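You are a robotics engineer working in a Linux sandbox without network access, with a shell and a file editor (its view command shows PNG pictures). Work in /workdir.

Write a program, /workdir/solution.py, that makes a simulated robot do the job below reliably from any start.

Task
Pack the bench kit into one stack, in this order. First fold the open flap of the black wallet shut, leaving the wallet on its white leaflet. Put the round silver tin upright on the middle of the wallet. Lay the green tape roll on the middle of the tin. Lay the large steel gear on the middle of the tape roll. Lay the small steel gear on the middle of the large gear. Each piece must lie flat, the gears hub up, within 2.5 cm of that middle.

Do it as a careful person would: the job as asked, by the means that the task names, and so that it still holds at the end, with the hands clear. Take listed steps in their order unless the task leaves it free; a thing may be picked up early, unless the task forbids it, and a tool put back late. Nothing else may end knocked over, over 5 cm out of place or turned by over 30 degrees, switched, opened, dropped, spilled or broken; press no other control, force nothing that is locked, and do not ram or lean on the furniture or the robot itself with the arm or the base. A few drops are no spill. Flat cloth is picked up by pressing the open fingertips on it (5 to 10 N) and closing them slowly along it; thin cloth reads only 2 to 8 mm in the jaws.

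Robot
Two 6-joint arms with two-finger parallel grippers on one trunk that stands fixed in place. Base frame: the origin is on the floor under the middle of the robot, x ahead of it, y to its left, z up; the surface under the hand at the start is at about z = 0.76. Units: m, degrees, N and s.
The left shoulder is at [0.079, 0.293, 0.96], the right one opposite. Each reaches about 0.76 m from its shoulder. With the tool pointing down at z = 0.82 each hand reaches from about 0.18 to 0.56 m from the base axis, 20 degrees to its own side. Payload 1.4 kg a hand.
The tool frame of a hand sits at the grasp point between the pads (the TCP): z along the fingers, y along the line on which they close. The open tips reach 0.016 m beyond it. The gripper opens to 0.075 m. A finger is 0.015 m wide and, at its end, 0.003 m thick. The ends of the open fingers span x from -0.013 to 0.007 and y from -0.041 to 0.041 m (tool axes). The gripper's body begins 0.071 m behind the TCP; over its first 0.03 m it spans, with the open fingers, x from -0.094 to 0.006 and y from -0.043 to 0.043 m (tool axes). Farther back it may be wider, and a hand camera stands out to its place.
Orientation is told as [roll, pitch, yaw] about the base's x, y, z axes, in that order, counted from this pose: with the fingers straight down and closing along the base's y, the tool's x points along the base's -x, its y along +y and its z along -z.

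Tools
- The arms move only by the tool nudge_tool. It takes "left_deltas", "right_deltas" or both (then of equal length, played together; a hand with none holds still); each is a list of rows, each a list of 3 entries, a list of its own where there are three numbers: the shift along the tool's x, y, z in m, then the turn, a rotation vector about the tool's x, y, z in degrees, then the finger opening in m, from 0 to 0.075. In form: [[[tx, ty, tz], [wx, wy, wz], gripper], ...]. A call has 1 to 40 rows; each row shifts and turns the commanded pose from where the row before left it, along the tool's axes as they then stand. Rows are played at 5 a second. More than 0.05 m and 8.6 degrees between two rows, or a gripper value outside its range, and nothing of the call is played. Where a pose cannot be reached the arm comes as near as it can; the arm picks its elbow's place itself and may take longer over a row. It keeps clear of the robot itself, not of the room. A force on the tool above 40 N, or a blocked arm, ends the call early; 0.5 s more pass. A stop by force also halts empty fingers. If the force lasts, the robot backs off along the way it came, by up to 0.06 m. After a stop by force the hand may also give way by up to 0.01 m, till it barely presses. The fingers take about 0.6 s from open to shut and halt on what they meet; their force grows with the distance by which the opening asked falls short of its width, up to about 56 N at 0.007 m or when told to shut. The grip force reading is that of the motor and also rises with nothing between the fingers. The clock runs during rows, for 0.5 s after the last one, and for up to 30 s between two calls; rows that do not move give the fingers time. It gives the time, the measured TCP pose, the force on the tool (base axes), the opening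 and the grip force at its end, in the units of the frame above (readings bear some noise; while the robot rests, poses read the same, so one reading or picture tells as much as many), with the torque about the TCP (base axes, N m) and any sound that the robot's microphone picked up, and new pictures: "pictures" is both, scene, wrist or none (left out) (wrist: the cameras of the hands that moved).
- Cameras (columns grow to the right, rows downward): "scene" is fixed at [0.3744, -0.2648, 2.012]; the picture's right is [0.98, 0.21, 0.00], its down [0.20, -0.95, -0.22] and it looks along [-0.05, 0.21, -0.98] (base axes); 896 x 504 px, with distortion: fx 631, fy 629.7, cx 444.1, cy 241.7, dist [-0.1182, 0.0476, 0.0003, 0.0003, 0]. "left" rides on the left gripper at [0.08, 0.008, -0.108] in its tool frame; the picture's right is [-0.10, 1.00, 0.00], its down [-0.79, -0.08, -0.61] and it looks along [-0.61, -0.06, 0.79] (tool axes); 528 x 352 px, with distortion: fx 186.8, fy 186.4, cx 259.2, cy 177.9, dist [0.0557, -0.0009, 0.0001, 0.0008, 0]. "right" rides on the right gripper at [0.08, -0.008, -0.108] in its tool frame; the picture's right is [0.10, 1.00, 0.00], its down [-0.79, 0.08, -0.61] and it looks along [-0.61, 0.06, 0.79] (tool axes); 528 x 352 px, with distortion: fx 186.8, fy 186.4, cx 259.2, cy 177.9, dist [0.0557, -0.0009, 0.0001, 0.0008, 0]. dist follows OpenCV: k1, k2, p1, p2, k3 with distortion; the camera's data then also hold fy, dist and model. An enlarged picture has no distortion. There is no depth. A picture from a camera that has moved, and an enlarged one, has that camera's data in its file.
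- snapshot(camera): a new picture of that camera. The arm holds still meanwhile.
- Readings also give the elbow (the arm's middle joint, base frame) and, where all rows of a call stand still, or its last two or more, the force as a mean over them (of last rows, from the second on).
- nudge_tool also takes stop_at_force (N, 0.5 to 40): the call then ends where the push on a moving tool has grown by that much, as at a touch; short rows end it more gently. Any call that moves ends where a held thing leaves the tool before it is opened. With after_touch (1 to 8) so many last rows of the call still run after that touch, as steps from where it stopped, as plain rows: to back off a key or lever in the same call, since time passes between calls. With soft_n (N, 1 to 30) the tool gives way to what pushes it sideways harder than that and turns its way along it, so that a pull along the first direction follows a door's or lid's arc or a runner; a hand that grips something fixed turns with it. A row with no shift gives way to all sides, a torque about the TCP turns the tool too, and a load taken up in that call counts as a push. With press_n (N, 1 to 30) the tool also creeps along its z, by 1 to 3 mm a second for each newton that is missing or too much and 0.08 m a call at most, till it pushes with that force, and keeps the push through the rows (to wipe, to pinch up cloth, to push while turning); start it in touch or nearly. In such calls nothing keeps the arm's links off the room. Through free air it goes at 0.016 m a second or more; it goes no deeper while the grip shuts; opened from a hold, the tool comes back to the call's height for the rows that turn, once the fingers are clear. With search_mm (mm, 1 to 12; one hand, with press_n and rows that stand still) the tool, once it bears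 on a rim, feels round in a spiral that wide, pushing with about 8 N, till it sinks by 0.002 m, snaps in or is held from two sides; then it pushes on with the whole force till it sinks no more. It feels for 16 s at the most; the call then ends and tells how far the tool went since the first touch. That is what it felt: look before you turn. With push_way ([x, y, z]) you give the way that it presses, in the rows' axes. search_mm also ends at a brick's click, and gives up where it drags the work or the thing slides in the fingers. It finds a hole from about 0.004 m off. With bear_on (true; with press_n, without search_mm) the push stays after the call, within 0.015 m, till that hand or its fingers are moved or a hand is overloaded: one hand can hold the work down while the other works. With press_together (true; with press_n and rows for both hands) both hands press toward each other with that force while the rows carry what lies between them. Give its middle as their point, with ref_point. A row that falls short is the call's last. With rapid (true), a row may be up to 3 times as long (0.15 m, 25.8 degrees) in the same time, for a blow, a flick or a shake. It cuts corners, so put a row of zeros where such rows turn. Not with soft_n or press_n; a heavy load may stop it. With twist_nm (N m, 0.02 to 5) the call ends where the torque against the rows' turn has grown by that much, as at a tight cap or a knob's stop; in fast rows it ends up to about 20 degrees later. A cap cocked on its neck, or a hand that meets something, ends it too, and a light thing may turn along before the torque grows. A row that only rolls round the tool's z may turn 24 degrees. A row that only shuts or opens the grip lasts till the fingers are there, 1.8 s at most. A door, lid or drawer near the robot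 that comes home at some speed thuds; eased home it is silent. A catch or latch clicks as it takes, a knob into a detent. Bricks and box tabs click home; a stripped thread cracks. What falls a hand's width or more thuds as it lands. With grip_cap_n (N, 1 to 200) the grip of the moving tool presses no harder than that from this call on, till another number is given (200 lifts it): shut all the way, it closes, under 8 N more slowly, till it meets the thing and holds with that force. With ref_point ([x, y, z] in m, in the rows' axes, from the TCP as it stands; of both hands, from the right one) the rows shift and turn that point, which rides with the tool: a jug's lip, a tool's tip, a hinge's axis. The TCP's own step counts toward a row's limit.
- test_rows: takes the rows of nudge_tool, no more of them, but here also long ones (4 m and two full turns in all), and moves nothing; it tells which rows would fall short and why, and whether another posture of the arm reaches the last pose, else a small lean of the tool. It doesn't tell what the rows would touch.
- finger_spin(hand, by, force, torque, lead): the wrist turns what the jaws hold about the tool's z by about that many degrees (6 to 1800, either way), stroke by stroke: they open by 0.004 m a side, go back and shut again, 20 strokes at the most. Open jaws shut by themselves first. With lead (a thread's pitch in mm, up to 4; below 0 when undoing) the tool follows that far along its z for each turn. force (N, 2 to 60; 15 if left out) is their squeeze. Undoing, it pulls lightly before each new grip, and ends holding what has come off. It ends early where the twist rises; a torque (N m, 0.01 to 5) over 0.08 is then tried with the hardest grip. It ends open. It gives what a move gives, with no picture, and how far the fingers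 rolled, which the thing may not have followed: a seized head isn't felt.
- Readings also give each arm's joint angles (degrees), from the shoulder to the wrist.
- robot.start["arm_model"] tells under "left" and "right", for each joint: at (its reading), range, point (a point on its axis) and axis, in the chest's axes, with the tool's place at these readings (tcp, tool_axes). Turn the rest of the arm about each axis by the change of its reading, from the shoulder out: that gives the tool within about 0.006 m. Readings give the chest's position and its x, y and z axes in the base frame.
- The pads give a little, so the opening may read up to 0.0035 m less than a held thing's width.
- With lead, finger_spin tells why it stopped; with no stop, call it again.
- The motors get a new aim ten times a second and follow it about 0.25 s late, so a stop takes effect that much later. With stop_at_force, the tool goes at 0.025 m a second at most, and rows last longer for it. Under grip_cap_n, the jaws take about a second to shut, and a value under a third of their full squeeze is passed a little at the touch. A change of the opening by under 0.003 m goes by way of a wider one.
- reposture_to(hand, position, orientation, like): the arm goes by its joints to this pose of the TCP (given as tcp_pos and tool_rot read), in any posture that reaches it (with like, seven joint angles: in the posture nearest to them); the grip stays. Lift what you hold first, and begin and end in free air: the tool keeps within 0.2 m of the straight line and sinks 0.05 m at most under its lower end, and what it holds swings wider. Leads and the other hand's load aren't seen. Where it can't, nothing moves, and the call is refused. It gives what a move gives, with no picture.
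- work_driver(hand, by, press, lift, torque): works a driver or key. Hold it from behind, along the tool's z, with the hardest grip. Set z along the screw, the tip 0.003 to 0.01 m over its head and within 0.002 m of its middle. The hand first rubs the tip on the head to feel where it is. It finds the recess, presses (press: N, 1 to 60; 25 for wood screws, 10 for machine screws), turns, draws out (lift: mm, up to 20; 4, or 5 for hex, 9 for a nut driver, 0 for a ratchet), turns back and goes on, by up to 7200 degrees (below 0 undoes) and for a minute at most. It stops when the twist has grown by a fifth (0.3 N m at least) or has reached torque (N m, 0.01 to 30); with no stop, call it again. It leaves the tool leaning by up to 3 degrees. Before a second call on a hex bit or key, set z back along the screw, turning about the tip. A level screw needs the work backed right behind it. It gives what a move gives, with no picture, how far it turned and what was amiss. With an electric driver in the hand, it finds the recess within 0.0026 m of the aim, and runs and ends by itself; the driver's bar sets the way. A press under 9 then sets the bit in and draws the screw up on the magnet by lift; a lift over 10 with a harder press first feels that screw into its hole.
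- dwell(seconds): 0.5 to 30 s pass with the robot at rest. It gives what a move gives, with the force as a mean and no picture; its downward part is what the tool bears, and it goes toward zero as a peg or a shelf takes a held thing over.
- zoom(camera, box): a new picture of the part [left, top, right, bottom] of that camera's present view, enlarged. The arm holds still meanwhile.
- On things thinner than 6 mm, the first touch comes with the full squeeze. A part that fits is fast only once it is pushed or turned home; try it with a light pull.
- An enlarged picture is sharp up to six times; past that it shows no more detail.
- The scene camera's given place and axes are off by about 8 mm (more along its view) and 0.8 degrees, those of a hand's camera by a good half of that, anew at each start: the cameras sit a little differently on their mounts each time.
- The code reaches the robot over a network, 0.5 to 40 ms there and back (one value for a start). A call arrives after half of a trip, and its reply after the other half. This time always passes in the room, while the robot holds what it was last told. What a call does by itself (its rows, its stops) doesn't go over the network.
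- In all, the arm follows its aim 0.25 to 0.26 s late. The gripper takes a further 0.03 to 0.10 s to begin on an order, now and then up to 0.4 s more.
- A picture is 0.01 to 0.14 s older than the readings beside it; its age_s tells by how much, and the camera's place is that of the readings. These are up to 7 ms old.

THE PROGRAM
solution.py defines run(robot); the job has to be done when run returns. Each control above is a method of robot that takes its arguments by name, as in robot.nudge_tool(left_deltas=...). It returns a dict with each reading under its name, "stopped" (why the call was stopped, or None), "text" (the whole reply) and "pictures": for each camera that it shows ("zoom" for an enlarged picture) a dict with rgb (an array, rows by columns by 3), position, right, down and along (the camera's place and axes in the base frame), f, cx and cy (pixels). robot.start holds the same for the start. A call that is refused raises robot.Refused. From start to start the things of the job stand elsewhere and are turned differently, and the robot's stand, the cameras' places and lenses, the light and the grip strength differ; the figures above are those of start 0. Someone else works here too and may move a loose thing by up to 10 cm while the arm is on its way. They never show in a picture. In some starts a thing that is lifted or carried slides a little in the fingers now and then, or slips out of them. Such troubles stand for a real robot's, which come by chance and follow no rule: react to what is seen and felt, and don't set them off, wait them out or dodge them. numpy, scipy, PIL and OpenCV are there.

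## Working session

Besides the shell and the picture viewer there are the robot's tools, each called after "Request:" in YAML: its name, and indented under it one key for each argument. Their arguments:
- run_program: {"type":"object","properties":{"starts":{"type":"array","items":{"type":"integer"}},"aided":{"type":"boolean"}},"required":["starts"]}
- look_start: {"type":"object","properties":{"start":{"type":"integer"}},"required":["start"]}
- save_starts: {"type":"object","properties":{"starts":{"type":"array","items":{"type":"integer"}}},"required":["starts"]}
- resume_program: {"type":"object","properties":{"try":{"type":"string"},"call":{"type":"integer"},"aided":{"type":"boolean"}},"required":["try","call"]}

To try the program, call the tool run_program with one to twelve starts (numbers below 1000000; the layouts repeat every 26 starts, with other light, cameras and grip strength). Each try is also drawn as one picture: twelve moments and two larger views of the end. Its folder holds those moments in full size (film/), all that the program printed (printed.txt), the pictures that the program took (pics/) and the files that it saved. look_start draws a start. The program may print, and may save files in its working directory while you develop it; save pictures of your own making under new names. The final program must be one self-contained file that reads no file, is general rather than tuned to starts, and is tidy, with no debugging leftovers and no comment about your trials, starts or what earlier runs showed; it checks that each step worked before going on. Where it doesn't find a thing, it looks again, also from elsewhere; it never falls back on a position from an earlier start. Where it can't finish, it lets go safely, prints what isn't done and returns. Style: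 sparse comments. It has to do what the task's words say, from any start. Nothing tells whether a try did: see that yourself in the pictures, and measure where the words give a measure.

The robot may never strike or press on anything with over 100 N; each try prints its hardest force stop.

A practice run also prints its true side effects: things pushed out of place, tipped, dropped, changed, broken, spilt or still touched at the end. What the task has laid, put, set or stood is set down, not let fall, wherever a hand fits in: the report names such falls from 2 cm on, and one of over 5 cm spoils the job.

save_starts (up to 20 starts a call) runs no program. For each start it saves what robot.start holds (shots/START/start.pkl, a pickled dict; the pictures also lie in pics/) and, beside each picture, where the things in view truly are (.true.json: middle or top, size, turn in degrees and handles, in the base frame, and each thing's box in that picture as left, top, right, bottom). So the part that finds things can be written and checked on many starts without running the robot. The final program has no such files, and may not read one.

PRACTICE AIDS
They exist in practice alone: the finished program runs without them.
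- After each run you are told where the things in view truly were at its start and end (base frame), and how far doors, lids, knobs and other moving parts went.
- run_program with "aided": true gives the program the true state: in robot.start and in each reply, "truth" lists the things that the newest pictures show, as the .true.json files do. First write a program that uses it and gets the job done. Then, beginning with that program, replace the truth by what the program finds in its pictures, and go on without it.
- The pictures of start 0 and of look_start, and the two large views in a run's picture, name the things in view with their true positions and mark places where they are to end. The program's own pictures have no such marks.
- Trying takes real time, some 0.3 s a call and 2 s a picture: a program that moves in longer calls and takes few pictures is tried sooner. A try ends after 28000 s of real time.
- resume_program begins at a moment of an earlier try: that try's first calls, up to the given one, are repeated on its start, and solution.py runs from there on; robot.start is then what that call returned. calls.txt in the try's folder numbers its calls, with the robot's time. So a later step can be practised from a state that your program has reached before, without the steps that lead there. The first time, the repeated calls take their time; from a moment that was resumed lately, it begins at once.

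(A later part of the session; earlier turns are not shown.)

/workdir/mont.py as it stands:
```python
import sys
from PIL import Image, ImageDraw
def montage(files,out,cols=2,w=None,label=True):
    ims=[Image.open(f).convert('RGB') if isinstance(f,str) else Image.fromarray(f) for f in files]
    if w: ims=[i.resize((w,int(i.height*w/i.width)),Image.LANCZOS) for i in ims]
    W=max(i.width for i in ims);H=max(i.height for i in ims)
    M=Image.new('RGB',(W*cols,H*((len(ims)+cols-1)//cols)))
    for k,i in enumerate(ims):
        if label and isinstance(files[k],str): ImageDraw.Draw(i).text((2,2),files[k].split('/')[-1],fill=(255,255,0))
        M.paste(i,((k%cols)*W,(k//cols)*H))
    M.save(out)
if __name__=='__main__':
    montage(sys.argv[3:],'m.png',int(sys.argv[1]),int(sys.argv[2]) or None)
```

```bash
cd /workdir; for s in 1 9 10 11 12 13; do echo "== $s"; grep -nE "FAILED|PLAN|TEXT|STOP|blocked|Not done|Error" runs/034_start$s/log.txt | cut -c1-220; done
```

```text
== 1
75:         TEXT heard: thud, thud
90:PLAN silver tin left 0.0 48 48
130:PLAN green tape roll left 0.0 48 48
167:PLAN large gear right 0.0 48 48
198:FAILED out of the right arm's reach
205:PLAN large gear right -45.0 48 48
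235:FAILED out of the right arm's reach
242:PLAN large gear right -30.0 48 48
273:FAILED out of the right arm's reach
280:PLAN large gear right -60.0 48 48
309:FAILED out of the right arm's reach
316:PLAN large gear right -15.0 48 48
348:FAILED out of the right arm's reach
355:PLAN large gear right 15.0 48 48
384:FAILED out of the right arm's reach
391:PLAN large gear right 0.0 48 48
420:FAILED out of the right arm's reach
454:    if FAILS[0]>=LIMIT[0]: raise KeyError('too many failures')
456:KeyError: 'too many failures'
== 9
73:         TEXT heard: thud
86:PLAN silver tin right 0.0 36 36
130:PLAN green tape roll right 0.0 36 36
166:PLAN large gear right 0.0 36 36
202:   blocked right -30.0 36
203:PLAN small gear right -15.0 36 36
== 10
61:FAILED something is in the way of the right arm
70:FAILED something is in the way of the right arm
98:PLAN silver tin right 15.0 48 48
131:         TEXT heard: thud
137:PLAN silver tin left 0.0 30 30
164:FAILED out of the left arm's reach
168:PLAN silver tin right 0.0 24 24
197:FAILED out of the right arm's reach
201:PLAN silver tin left 15.0 30 30
229:FAILED out of the left arm's reach
233:PLAN silver tin right -45.0 24 24
247:FAILED out of the right arm's reach
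251:PLAN silver tin right -15.0 24 24
279:FAILED out of the right arm's reach
313:    if FAILS[0]>=LIMIT[0]: raise KeyError('too many failures')
315:KeyError: 'too many failures'
== 11
74:         TEXT heard: thud
90:PLAN silver tin left 0.0 24 24
126:PLAN green tape roll right 0.0 33 33
160:PLAN large gear right 0.0 48 48
195:PLAN small gear left 45.0 24 24
== 12
70:         TEXT heard: thud
87:PLAN silver tin left 0.0 24 24
126:PLAN green tape roll right 0.0 24 24
162:PLAN large gear right 0.0 45 45
198:PLAN small gear left 0.0 24 24
== 13
18:FAILED something is in the way of the right arm
36:FAILED something is in the way of the right arm
127:         TEXT stops so far: 1, the hardest at 40 N stopped in row 12 (right hand): the force on the tool passed its limit at 40 N (the readings are from after the stop) (hand on the other arm); the commanded pose is 
128:STOP 300.7 0.0
129:FAILED the right arm did not get through (stopped in row 12 (right hand): the force on the tool passed its limit at 40 N (the readings are from after the stop) (hand on the other arm); the commanded pose is now the m
130:         TEXT stops so far: 1, the hardest at 40 N
131:STOP 302.8 0.075
132:         TEXT stops so far: 1, the hardest at 40 N
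133:         TEXT stops so far: 1, the hardest at 40 N
134:         TEXT stops so far: 1, the hardest at 40 N
136:         TEXT stops so far: 1, the hardest at 40 N
137:         TEXT stops so far: 1, the hardest at 40 N
139:FAILED something is in the way of the right arm
140:         TEXT stops so far: 1, the hardest at 40 N
142:         TEXT stops so far: 1, the hardest at 40 N
143:         TEXT stops so far: 1, the hardest at 40 N
145:FAILED something is in the way of the right arm
146:         TEXT stops so far: 1, the hardest at 40 N
148:         TEXT stops so far: 1, the hardest at 40 N
149:         TEXT stops so far: 1, the hardest at 40 N
151:FAILED something is in the way of the right arm
152:         TEXT stops so far: 1, the hardest at 40 N
154:         TEXT stops so far: 1, the hardest at 40 N
155:         TEXT stops so far: 1, the hardest at 40 N
157:FAILED something is in the way of the right arm
184:    if FAILS[0]>=LIMIT[0]: raise KeyError('too many failures')
186:KeyError: 'too many failures'
```

```bash
cd /workdir && cut -c1-200 runs/034_start13/log.txt | head -150; ls runs/034_start13/*.jpg
```

```text
fingers left 0.97 [-4.1 -2.   2.4]
fingers right 0.992 [ 3.1  0.6 -6.7]
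scene wallet 0.985 [0.554 0.013 0.771] yaw 92.0 angle 155.8
         move [-0.8  0.2 -4.6] [ 0.3 -0.1  1.6]  lag [-0.21  1.22 -1.26  0.58] lead [-0.2   0.92  0.34 -0.2 ] room 4
         move [-0.9  0.6 -2.2] [ 0.6 -0.3  2.4]  lag [-0.17  1.2  -1.7   0.69] lead [-0.2   0.94 -0.34  0.2 ] room 4
         move [-3.1 -0.4 -3.9] [ 1.7 -0.1  3.8]  lag [-0.03  1.75 -2.46  1.13] lead [ 0.2   0.98  0.34 -0.2 ] room 9
wallet left 0.95 off [-19.5  17.2  -9.7] angle 151.3 skew [ 2.4 -6.5 -4.4]
{'side': 'left', 'turned': -20, 'tilt': 69, 'spin': 70, 'across': -0.022, 'slant': np.float64(0.15), 'gap': 47, 'room': 43, 'low': 33, 'risk': 7.5} (15, 28, -45, 0, 29) 60.0
         move [ 0.  -0.6 -2.1] [-0.   0.2  0.7]  lag [-0.1   0.97 -0.85  0.39] lead [-0.2   0.93 -0.34  0.11] room 8
         move [-4.  -0.6 -3.9] [1.4 0.4 2.1]  lag [ 0.07 -0.97 -0.39 -0.42] lead [ 0.2  -0.93  0.34 -0.2 ] room 25
wallet right 0.978 off [-12.3  -5.   -9.1] angle 151.1 skew [ 3.5 -5.1  2.2]
         move [ 0.3 -0.7  0.1] [1.3 0.6 2. ]  lag [-0.23  1.58 -1.82  0.81] lead [-0.2   0.95 -0.34  0.2 ] room 7
         move [ 0.3 -0.9 -3.9] [1.1 0.9 3.4]  lag [-0.19  0.41  0.36 -0.63] lead [-0.2   0.98  0.34 -0.2 ] room 7
         move [-1.6 -1.3 -3. ] [1.7 1.4 4.4]  lag [-0.14  1.83 -2.48  0.95] lead [-0.2   0.99  0.34 -0.2 ] room 7
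         move [-1.1 -0.6 -0.7] [2.1 1.6 4.7]  lag [-0.13  1.85 -2.3   0.89] lead [-0.19  1.01  0.34 -0.2 ] room 7
         move [ 0.6  0.7 -3.2] [1.8 1.4 5.8]  lag [-0.13  1.33 -2.    1.28] lead [-0.2   1.02  0.34 -0.2 ] room 7
         move [ 8.7  2.8 26.8] [-0.3  0.4  3.7]  lag [-0.08  1.32  0.11  0.51] lead [-0.2  -1.02  0.34 -0.2 ] room 15
FAILED something is in the way of the right arm
         move [-1.2 -1.3  7. ] [-0.3  0.4  3.7] c lag [-0.06  1.01 -3.42  1.87] lead [-0.2  -0.98 -0.34  0.2 ] room 6
scene wallet 0.987 [0.554 0.013 0.771] yaw 92.0 angle 155.8
         move [-1.  -0.4 -4.5] [0.3 0.1 1.6]  lag [-0.33  1.15 -1.78  0.9 ] lead [-0.2   0.92 -0.34  0.2 ] room 4
         move [-1.  -0.6 -5.1] [0.7 0.3 3.4]  lag [-0.38  1.3  -2.56  1.36] lead [-0.2   0.94 -0.34  0.2 ] room 4
         move [-0.6  2.2 -1.1] [ 0.9 -0.4  3.8]  lag [-0.09  1.43 -1.49  0.67] lead [-0.2   0.98  0.34 -0.2 ] room 9
wallet left 0.946 off [-19.4  17.4  -9.4] angle 151.3 skew [ 2.9 -6.9 -4.5]
{'side': 'left', 'turned': -20, 'tilt': 69, 'spin': 70, 'across': -0.022, 'slant': np.float64(0.15), 'gap': 47, 'room': 43, 'low': 33, 'risk': 6.3} (15, 28, -45, 0, 28) 60.0
         move [-1.3 -0.8 -5.5] [0.4 0.3 1.9]  lag [-0.22  1.43 -2.43  1.25] lead [-0.2   0.92 -0.34  0.2 ] room 8
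         move [-0.7 -0.6 -1.4] [0.7 0.5 2.4]  lag [-0.25  1.54 -2.15  1.11] lead [-0.2   0.93 -0.34  0.2 ] room 8
         move [-2.  -1.9 -2.1] [1.4 1.1 3.1]  lag [-0.15 -0.91 -0.5  -0.28] lead [-0.2  -0.93  0.34 -0.2 ] room 25
wallet right 0.977 off [-8.4 -5.7 -6. ] angle 151.3 skew [ 3.3 -5.   2.5]
         move [2.6 0.8 2.5] [0.4 0.8 2.2]  lag [-0.21  1.53 -1.65  1.28] lead [-0.2   0.96 -0.34  0.2 ] room 5
         move [1.4 0.2 2.6] [-0.1  0.8  1.3]  lag [-0.15  1.77 -1.18  0.98] lead [-0.2   0.98  0.34 -0.2 ] room 5
         move [-1.1 -0.3 -6.4] [0.3 0.9 3.4]  lag [-0.19  0.35  0.08  0.06] lead [-0.2   1.    0.34  0.15] room 5
         move [-0.6 -0.9 -2.6] [0.5 1.2 4.3]  lag [-0.1   1.23 -1.34  0.67] lead [-0.2   1.01  0.34 -0.2 ] room 5
         move [-2.5  0.9 -4. ] [1.4 0.9 5.7]  lag [-0.08  1.18 -1.72  0.77] lead [ 0.01  1.02  0.34 -0.2 ] room 5
         move [ 6.   1.5 24.8] [-0.7  0.3  3.6]  lag [-0.1   1.76 -1.1   0.98] lead [-0.2  -1.02  0.34 -0.2 ] room 14
FAILED something is in the way of the right arm
         move [-2.1 -1.1  4.8] [-0.7  0.3  3.6] c lag [-0.13 -0.45 -1.03  0.18] lead [-0.2  -0.98 -0.34  0.2 ] room 6
scene wallet 0.987 [0.554 0.013 0.771] yaw 92.0 angle 155.8
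         move [-0.1 -0.1 -2.8] [0. 0. 1.]  lag [-0.14  0.23  0.34 -0.31] lead [-0.2   0.92 -0.34  0.2 ] room 4
         move [-0.3 -1.  -4.8] [0.1 0.4 2.7]  lag [ 0.01  0.37  0.07 -0.07] lead [ 0.2   0.94  0.34 -0.2 ] room 4
         move [-0.3 -0.2  1.8] [0.3 0.4 2.1]  lag [-0.29  1.59 -1.03  0.76] lead [-0.2   0.98  0.34 -0.2 ] room 9
wallet left 0.956 off [-19.6  17.2  -9.9] angle 151.2 skew [ 3.2 -6.7 -4.1]
{'side': 'left', 'turned': -20, 'tilt': 69, 'spin': 70, 'across': -0.022, 'slant': np.float64(0.15), 'gap': 48, 'room': 43, 'low': 33, 'risk': 6.3} (15, 28, -45, 0, 27) 60.0
         move [-0.4 -1.  -3.4] [0.1 0.3 1.2]  lag [-0.22  1.01 -0.52  0.17] lead [-0.2   0.93  0.34 -0.2 ] room 8
         move [-3.7 -1.8 -4.1] [1.4 1.  2.6]  lag [-0.24 -0.51 -1.39  0.31] lead [-0.2  -0.93  0.34 -0.2 ] room 25
wallet right 0.977 off [-10.4  -6.3  -8. ] angle 151.3 skew [ 3.3 -5.2  2.5]
         move [3.6 0.1 4.1] [0.2 0.9 1.2]  lag [-0.09  0.36  1.73 -0.27] lead [-0.2   0.96  0.34  0.2 ] room 5
         move [2.  2.6 0.3] [-0.5  0.   1.1]  lag [ 0.08  1.88 -1.83  1.9 ] lead [ 0.2   0.98  0.34 -0.2 ] room 5
         move [ 0.4 -0.5 -2.4] [-0.7  0.2  1.9]  lag [-0.14  0.26  0.34 -0.06] lead [-0.2   1.   -0.34  0.2 ] room 5
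         move [-2.4  1.4 -4.2] [ 0.1 -0.3  3.4]  lag [ 0.03  0.42  0.2  -0.21] lead [ 0.18  1.01  0.34 -0.2 ] room 5
         move [ 1.5 -0.4  2.2] [-0.4 -0.1  2.6]  lag [-0.19  0.76 -0.09 -0.05] lead [-0.2   1.02 -0.34 -0.2 ] room 5
         move [-6.  -1.1 -5.3] [1.7 0.3 4.5]  lag [ 0.02  0.44 -0.08 -0.74] lead [ 0.18  1.02  0.34 -0.2 ] room 14
         nudge [3.8 0.5 0.7] [0.4 0.1 4.2]  lag [-0.15  1.05 -1.32  0.18] lead [-0.2   1.03 -0.34 -1.35] room 13
         nudge [2.2 1.9 5.2] [-0.3 -0.6  2.4]  lag [ 0.09 -1.07  0.57 -0.44] lead [ 0.2  -1.03  0.34 -0.77] room 15
      stall 15.4(0.7) 13.2(5.2) 11.5(2.3) 9.8(2.3) 8.8(3.0) [-1.6  1.2]
pinned [-1.3  1.2  8.3] [8.4 2.7 0. ]
viewpoint 4.28 [-76. -35. 112.] [-11.   2.  -0.]
         move [-1.7  1.2 -0.9] [ 0.6 -0.4  0.3]  lag [ 0.36  0.7   0.37 -0.95] lead [ 0.2   0.57  0.34 -0.2 ] room 53
         move [-1.7 -0.2 -1. ] [ 1.2 -0.4  0.6]  lag [ 0.11  0.91 -0.04 -0.45] lead [ 0.2   0.59  0.34 -0.2 ] room 53
         move [0.5 0.3 1.4] [ 1.  -0.5  0.2]  lag [-0.17  0.76  0.76 -1.37] lead [-0.2   0.59  0.34 -0.2 ] room 45
wallet left 0.922 off [-22.7 -20.1  -9.4] angle 151.7 skew [ 4.1 -7.2 -1.2]
         move [-1.  -0.3 -1.7] [ 1.4 -0.4  0.8]  lag [-0.25  0.84 -0.04 -0.46] lead [-0.2   0.71  0.34 -0.2 ] room 46
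         nudge [-0.5 -0.1 -1.2] [ 1.4 -0.4  0.8] c lag [-0.27  0.58 -0.92  0.13] lead [-0.3   0.8  -0.34 -0.78] room 47
      lower -1.2(-1.2) [-0.5 -0.1]
         move [-0.7 -0.3  0. ] [ 1.4 -0.4  0.8] c lag [ 0.14  1.01 -0.77 -0.45] lead [ 0.2   0.73 -0.34 -0.2 ] room 46
         move [-1.   0.9 -1. ] [ 1.4 -0.4  0.8] c lag [ 0.35  0.89 -0.71 -0.66] lead [ 0.2   0.75 -0.34 -0.2 ] room 46
         move [-0.9  0.1 -0.4] [ 1.4 -0.4  0.8] c lag [ 0.22  0.94 -0.73 -0.48] lead [ 0.2   0.76 -0.34 -0.2 ] room 46
         move [-0.5  1.3 -0.8] [ 1.4 -0.4  0.8] c lag [ 0.4   0.87 -0.69 -0.48] lead [ 0.2   0.77 -0.34 -0.2 ] room 46
under [-0.5  1.3 -0.8] [-2.8  1.1  1.3]
         move [0.3 1.6 0.2] [ 1.4 -0.4  0.8] c lag [ 0.46 -0.67 -0.28  0.27] lead [ 0.2  -0.77  0.05  0.2 ] room 47
         move [ 0.1  0.3 -1.8] [ 1.4 -0.4  0.8] c lag [ 0.26 -0.96 -0.48  0.26] lead [ 0.2  -0.77 -0.28  0.2 ] room 49
         move [ 0.5  1.7 -0.7] [ 1.4 -0.4  0.8] c lag [ 0.42 -0.67 -0.46 -0.37] lead [ 0.2  -0.78 -0.34  0.2 ] room 50
         move [ 0.8  1.1 -1.6] [ 1.4 -0.4  0.8] c lag [ 0.38 -0.92 -0.27 -0.35] lead [ 0.2  -0.78 -0.34  0.2 ] room 51
         move [-1.3  2.1 -3.6] [ 1.4 -0.4  0.8] c lag [ 0.41 -0.8  -0.36 -0.24] lead [ 0.2  -0.78  0.12  0.2 ] room 52
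         move [-0.6  1.3 -3.1] [ 1.4 -0.4  0.8] c lag [ 0.34 -0.91 -0.7  -0.02] lead [ 0.2  -0.79 -0.34  0.2 ] room 53
         move [ 0.   1.1 -1.1] [ 1.4 -0.4  0.8] c lag [ 0.32 -0.72 -0.65  0.01] lead [ 0.2  -0.79 -0.34  0.2 ] room 54
         move [ 0.4  1.  -0.5] [ 1.4 -0.4  0.8] c lag [ 0.32 -0.71 -0.6   0.08] lead [ 0.2  -0.8  -0.34  0.2 ] room 54
         move [-0.2  1.2  0.5] [ 1.4 -0.4  0.8] c lag [ 0.32 -0.44 -0.78 -0.01] lead [ 0.2  -0.8  -0.34  0.2 ] room 54
         move [ 0.2  0.8 -1.5] [ 1.4 -0.4  0.8] c lag [ 0.25  0.82 -0.75 -0.03] lead [ 0.2   0.81 -0.34 -0.2 ] room 53
         move [-0.4  0.7 -2.1] [ 1.4 -0.4  0.8] c lag [ 0.24  0.79 -0.86  0.23] lead [ 0.2   0.82 -0.34 -0.07] room 52
         move [ 1.4  0.5 -2.4] [ 1.4 -0.4  0.8] c lag [ 0.28  0.46 -0.45  0.14] lead [ 0.2   0.83 -0.34 -0.2 ] room 52
         move [ 0.2  1.  -4.3] [ 1.4 -0.4  0.8] c lag [ 0.31  0.41 -0.6  -0.05] lead [ 0.2   0.84 -0.34 -0.2 ] room 51
         move [-0.2  1.7 -3.5] [ 1.4 -0.4  0.8] c lag [ 0.34  0.75 -0.62 -0.66] lead [ 0.2   0.84 -0.34 -0.2 ] room 51
         move [ 0.  -0.8  2.7] [-0.3 -0.6  2.4] c lag [-0.26 -0.66 -0.16  0.63] lead [-0.2  -0.98  0.34  0.2 ] room 19
         move [-0.2  1.5 -3.1] [ 1.4 -0.4  0.8] c lag [ 0.33  0.82 -0.49 -0.97] lead [ 0.2   0.85 -0.34 -0.2 ] room 50
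         move [ 0.6  0.8 -2.9] [ 1.4 -0.4  0.8] c lag [ 0.27  0.7  -0.3  -0.89] lead [ 0.2   0.86 -0.34 -0.2 ] room 50
         move [ 0.1  1.4 -3.1] [ 1.4 -0.4  0.8] c lag [ 0.31  0.8  -0.45 -0.96] lead [ 0.2   0.86 -0.34 -0.2 ] room 49
         move [ 0.3  1.9 -2.8] [ 1.4 -0.4  0.8] c lag [ 0.39  0.85 -0.42 -1.04] lead [ 0.2   0.87 -0.34 -0.2 ] room 49
         move [-0.4  1.3 -2.7] [ 1.4 -0.4  0.8] c lag [ 0.29  0.88 -0.58 -0.79] lead [ 0.2   0.87 -0.34 -0.2 ] room 49
         move [ 3.  -1.5  3.3] [ 1.4 -0.4  0.8] c lag [-0.34 -0.74  0.59  0.23] lead [-0.2  -0.85  0.34  0.2 ] room 50
scene wallet 0.959 [ 0.561 -0.057  0.771] yaw 111.2 angle 104.6
         move [ 0.1  0.3 -4.5] [-0.  -0.1  1.6]  lag [-0.26  0.01  0.98 -0.65] lead [-0.2   0.91  0.34 -0.2 ] room 7
         move [-2.6 -1.7 12.2] [ 0.8  0.5 -0.5]  lag [-0.17  0.62 -0.05 -0.66] lead [-0.2  -0.93  0.34 -0.2 ] room 18
wallet right 0.927 off [-6.  -4.8 -3.8] angle 107.1 skew [ 1.1 -4.1  2.1]
{'side': 'left', 'turned': 30, 'tilt': 54, 'spin': 70, 'across': -0.022, 'slant': np.float64(0.2), 'gap': 44, 'room': 15, 'low': 36, 'risk': 1.2} (0, 28, -45, 0, 35) 75.0
         move [ 0.4 -0.4 -2.2] [0.7 0.6 0.3]  lag [-0.17  0.69 -0.08 -0.63] lead [-0.2   0.94 -0.34 -0.2 ] room 15
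         move [ 0.9 -0.2 -5. ] [0.4 0.7 2. ]  lag [-0.11  0.04  1.09 -0.84] lead [-0.2   0.96  0.34 -0.2 ] room 15
         move [ 0.   1.7 -2.7] [0.4 0.1 2.9]  lag [ 0.06  0.43  0.44 -0.26] lead [ 0.18  0.98  0.34 -0.2 ] room 15
         move [-1.2  0.4  0.5] [ 0.8 -0.1  2.8]  lag [-0.27  1.21 -0.54  0.19] lead [-0.2   0.99  0.34 -0.2 ] room 15
         move [-0.7  0.   2.6] [ 1.1 -0.1  1.9]  lag [-0.28  1.57 -1.2   0.29] lead [-0.2   1.01 -0.12 -0.2 ] room 15
         move [0.  0.  1.5] [ 1.  -0.1  1.4]  lag [-0.25  1.    0.32 -0.43] lead [-0.2   1.01  0.34 -0.2 ] room 24
         nudge [-1.  -0.4 -2.9] [1.4 0.1 2.4]  lag [-0.26  1.13 -0.03 -0.13] lead [-0.21  1.01  1.13 -0.98] room 26
         nudge [-2.1  0.2 -6.2] [2.1 0.  4.5]  lag [-0.15  0.5   0.14 -0.25] lead [-0.07  1.01  1.01 -0.92] room 27
         nudge [5.4 1.3 2.8] [2.1 0.  4.5] c lag [-0.26  0.55  0.02 -0.6 ] lead [-0.2   1.01 -0.34 -1.35] room 25
         nudge [0.8 0.2 0.8] [2.1 0.  4.5] c lag [-0.28 -1.25  1.17 -1.05] lead [-0.21 -1.01  1.49 -1.35] room 27
         nudge [1.7 1.6 3.2] [2.1 0.  4.5] c lag [-0.27  0.66  0.05  0.19] lead [-0.23  0.18  1.49 -1.35] room 27
      stall 18.6(-2.9) 1.8(-6.2) -0.4(2.8) -4.6(0.8) -6.4(3.2) -6.3(4.1) -6.8(3.5) [2.3 1. ]
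pinned [ 2.7  0.6 -6.6] [5.9 1.1 2.8]
viewpoint 4.33 [-87. -66.  48.] [0. 0. 0.]
         move [ 0.5  0.7 -5. ] [-0.2 -0.2  1.7]  lag [-0.14  0.19  0.74 -0.83] lead [-0.2   0.86  0.34 -0.2 ] room 13
         move [-2.3  0.1  0.2] [ 0.6 -0.2  1.7]  lag [ 0.11  0.95  0.14 -0.51] lead [ 0.2   0.86  0.34 -0.2 ] room 13
wallet left 0.853 off [-17.2  14.2 -20.8] angle 109.0 skew [-0.5 -6.  -7. ]
         move [ 1.3 -0.4  0.4] [ 0.2 -0.1  1.5]  lag [-0.16  0.54  0.82 -0.6 ] lead [-0.2   0.91  0.34 -0.2 ] room 16
         nudge [-2.  -1.  -3.4] [ 0.2 -0.1  1.5] c lag [-0.03  0.65  0.46 -0.3 ] lead [ 0.2   0.91  1.08 -0.92] room 16
      lower -3.4(-3.4) [-2. -1.]
         move [-1.3 -3.3  2.2] [ 0.2 -0.1  1.5] c lag [-0.62  0.65  0.44 -1.06] lead [-0.2   0.92 -0.34 -0.2 ] room 17
         move [ 0.8 -2.2  9.5] [ 0.2 -0.1  1.5] c lag [-0.48  1.41  0.31 -0.79] lead [-0.2   0.93 -0.34 -0.2 ] room 17
         move [-0.6 -0.3 -2.2] [ 0.2 -0.1  1.5] c lag [-0.29  0.43  0.06 -0.75] lead [-0.2   0.94 -0.34 -0.2 ] room 18
         move [-2.4 -0.9 -3.3] [ 0.2 -0.1  1.5] c lag [-0.41  0.43  0.11 -1.21] lead [-0.2   0.95 -0.34 -0.2 ] room 18
under [-2.4 -0.9 -3.3] [ 0.1 -0.3 -0.6]
         move [-3.4 -0.3 -5.3] [ 0.2 -0.1  1.5] c lag [-0.03  0.35 -0.   -0.95] lead [ 0.2   0.96 -0.34  0.2 ] room 18
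         move [-3.5  2.6 -6.8] [ 0.2 -0.1  1.5] c lag [ 0.25  0.59 -0.58 -0.76] lead [ 0.2   0.97 -0.34  0.2 ] room 17
         move [-2.7  2.  -7.7] [ 0.2 -0.1  1.5] c lag [ 0.22  0.21  0.04 -1.14] lead [ 0.2   0.99 -0.34  0.2 ] room 17
         move [ 0.4  0.  -1.8] [ 0.2 -0.1  1.5] c lag [ 0.2   0.41  0.32 -0.45] lead [ 0.2   1.01 -0.34  0.2 ] room 16
         move [-0.  -0.2 -1.8] [ 0.2 -0.1  1.5] c lag [ 0.21  0.61 -0.09 -0.02] lead [ 0.2   1.03 -0.34  0.2 ] room 16
         move [ 6.4  0.  -4.1] [2.1 0.  4.5] c lag [-0.21 -1.62 -0.56  2.54] lead [-0.2  -0.96  0.34  0.2 ] room 33
         TEXT stops so far: 1, the hardest at 40 N stopped in row 12 (right hand): the force on the tool passed its limit at 40 N (the readings are from after the stop) (hand on the other arm); the co
STOP 300.7 0.0
FAILED the right arm did not get through (stopped in row 12 (right hand): the force on the tool passed its limit at 40 N (the readings are from after the stop) (hand on the other arm); the commanded p
         TEXT stops so far: 1, the hardest at 40 N
STOP 302.8 0.075
         TEXT stops so far: 1, the hardest at 40 N
         TEXT stops so far: 1, the hardest at 40 N
         TEXT stops so far: 1, the hardest at 40 N
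scene wallet 0.669 [ 0.586 -0.046  0.771] yaw 98.1 angle 49.0
         TEXT stops so far: 1, the hardest at 40 N
         TEXT stops so far: 1, the hardest at 40 N
         move [-25.3  -3.4  -9.3] [4.2 1.2 6.6]  lag [-0.81  3.08 -6.77 -1.93] lead [-0.2   0.88 -0.34 -0.2 ] room 13
FAILED something is in the way of the right arm
         TEXT stops so far: 1, the hardest at 40 N
scene wallet 0.652 [ 0.586 -0.046  0.771] yaw 98.1 angle 92.6
         TEXT stops so far: 1, the hardest at 40 N
         TEXT stops so far: 1, the hardest at 40 N
         move [-21.7  -2.2  -7.5] [6.3 1.9 8. ]  lag [-0.56  2.87 -6.57 -1.95] lead [-0.2   0.88 -0.34 -0.2 ] room 13
FAILED something is in the way of the right arm
         TEXT stops so far: 1, the hardest at 40 N
scene wallet 0.671 [ 0.586 -0.046  0.771] yaw 98.1 angle 47.6
         TEXT stops so far: 1, the hardest at 40 N
         TEXT stops so far: 1, the hardest at 40 N
         move [-20.2  -3.2  -5.2] [8.  3.1 8. ]  lag [-0.49  3.59 -7.7  -1.52] lead [-0.2   0.88 -0.34 -0.2 ] room 13
runs/034_start13/d01_scene.jpg
runs/034_start13/d02_hand.jpg
runs/034_start13/d03_hand.jpg
runs/034_start13/d04_scene.jpg
runs/034_start13/d05_hand.jpg
runs/034_start13/d06_hand.jpg
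runs/034_start13/d07_scene.jpg
runs/034_start13/d08_hand.jpg
runs/034_start13/d09_hand.jpg
runs/034_start13/d10_hand.jpg
runs/034_start13/d11_peekoutside.jpg
runs/034_start13/d12_peekunder.jpg
runs/034_start13/d13_peekleave.jpg
runs/034_start13/d14_scene.jpg
runs/034_start13/d15_hand.jpg
runs/034_start13/d16_hand.jpg
runs/034_start13/d17_peekoutside.jpg
runs/034_start13/d18_peekunder.jpg
runs/034_start13/d19_peekleave.jpg
runs/034_start13/d20_scene.jpg
runs/034_start13/d21_scene.jpg
runs/034_start13/d22_scene.jpg
runs/034_start13/d23_scene.jpg
```

```bash
cd /workdir && python3 mont.py 4 480 runs/034_start13/d0[7-9]*.jpg runs/034_start13/d1*.jpg runs/034_start13/d2[01]*.jpg
```

```text
(no output)
```

View /workdir/m.png

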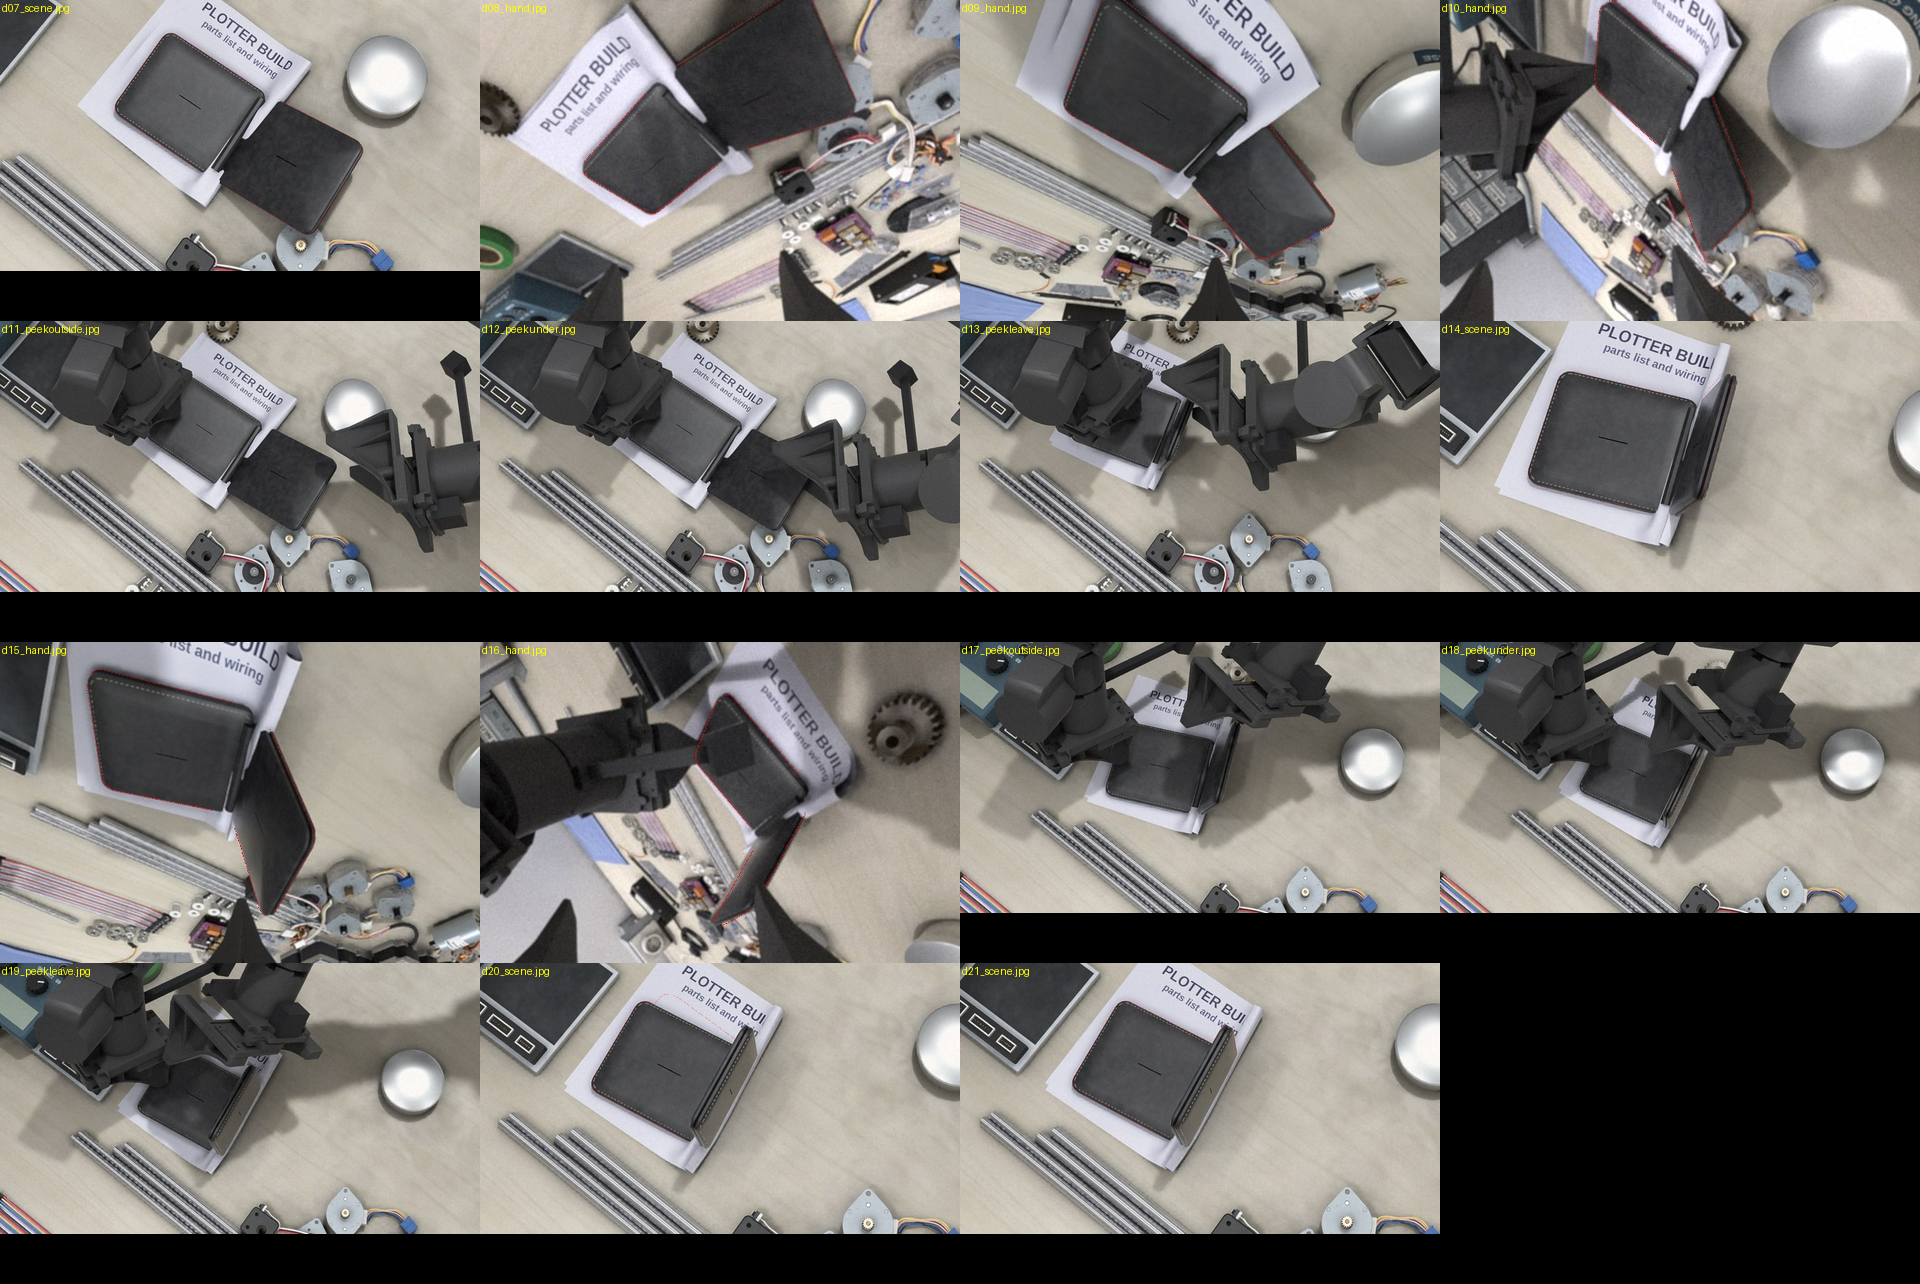

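```bash
cd /workdir && for d in runs/02[7-9]_* runs/03*_start*; do [ -f $d/log.txt ] && grep -q pinned $d/log.txt && echo "$(basename $d) $(grep -E '^pinned|^dragged' $d/log.txt | tr '\n' ' ')"; done; sed -n 126,133p runs/034_start13/log.txt; tail -32 runs/034_start13/calls.txt | head -12 | cut -c1-250
```

```text
027_start0 pinned [ 1.8  2.4 -3.1] [-9.4 -3.5  5.3] dragged [-8.6 -3.   0. ] -9.0 
027_start17 pinned [3.1 2.8 3.9] [-0.5  0.4  3.7] dragged [-11.2   8.7   0. ] -5.8 
027_start2 pinned [ 5.5 -4.  -1.3] [-2.3  2.2  5.7] dragged [-0.8  5.4  0. ] 3.0 
027_start7 pinned [2.1 1.7 3.6] [3.  0.6 3.7] dragged [-6.7 13.1  0. ] -5.9 
032_start0 pinned [ 1.8  4.8 -4.3] [-0.1 -1.6  6.1] dragged [-8.   9.3  0. ] -6.9 
032_start2 pinned [ 4.6 -2.5 -1. ] [ 1.  -1.2  0.5] dragged [2.7 1.8 0. ] -1.6 
032_start3 pinned [ 2.9 -1.3  2.2] [-4.5  1.2  1. ] dragged [-4.7 -8.7  0. ] 5.5 
032_start8 pinned [ 1.8 -2.7  1.3] [-0.3 -0.5  4.6] dragged [  2.8 -12.6   0. ] 0.307 
033_start11 pinned [ 2.3  1.6 -6.4] [-3.1 -1.8  4.1] dragged [-5.2  4.1  0. ] -6.4 
033_start16 pinned [ 5.4 -0.4 -4.8] [-2.   0.4  5.2] dragged [-5.3 -0.6  0. ] -1.6 
033_start22 pinned [ 2.3 -3.6  0.1] [1.3 0.4 3.4] dragged [ 1.1 -8.7  0. ] 2.4 
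033_start3 pinned [ 5.5 -3.4 -2.7] [ 4.1 -0.9  4.4] dragged [-6.8  3.8  0. ] 6.4 
033_start4 pinned [4.4 3.1 4.5] [-1.6 -0.1  6.3] dragged [-8.9 -4.4  0. ] -6.5 
033_start5 pinned [ 5.8 -5.2  3.4] [-7.   3.9  3.8] dragged [-5.4 -1.5  0. ] -5.8 
034_start1 pinned [ 3.6  0.8 -1. ] [1.2 0.  3. ] dragged [-6.  -3.9  0. ] 3.2 
034_start10 pinned [ 5.3 -2.2 11.6] [ 0.4 -0.9  3.9] dragged [-19.1  -1.7   0. ] 0.054 
034_start11 pinned [ 2.   2.4 -3.6] [-0.5 -1.1  4.3] dragged [-2.9  4.6  0. ] -1.3 
034_start12 pinned [ 5.8 -4.5 -3.8] [-0.4 -0.5  5. ] dragged [-6.6  8.2  0. ] 4.0 
034_start13 pinned [-1.3  1.2  8.3] [8.4 2.7 0. ] pinned [ 2.7  0.6 -6.6] [5.9 1.1 2.8] 
034_start9 pinned [ 4.4 -2.1 -0.2] [-8.   5.6  5.8] dragged [ -9.4 -14.5   0. ] 7.0 
         move [ 6.4  0.  -4.1] [2.1 0.  4.5] c lag [-0.21 -1.62 -0.56  2.54] lead [-0.2  -0.96  0.34  0.2 ] room 33
         TEXT stops so far: 1, the hardest at 40 N stopped in row 12 (right hand): the force on the tool passed its limit at 40 N (the readings are from after the stop) (hand on the other arm); the commanded pose is now the measured one
STOP 300.7 0.0
FAILED the right arm did not get through (stopped in row 12 (right hand): the force on the tool passed its limit at 40 N (the readings are from after the stop) (hand on the other arm); the commanded pose is now the measured one)
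         TEXT stops so far: 1, the hardest at 40 N
STOP 302.8 0.075
         TEXT stops so far: 1, the hardest at 40 N
         TEXT stops so far: 1, the hardest at 40 N
154 289.8 s zoom
155 290.9 s nudge_tool
156 292.2 s nudge_tool
157 293.4 s nudge_tool
158 294.7 s nudge_tool
159 295.9 s nudge_tool
160 295.9 s zoom
161 297.8 s nudge_tool
162 300.7 s nudge_tool
163 302.8 s nudge_tool
164 311.4 s nudge_tool
165 313.3 s nudge_tool
```

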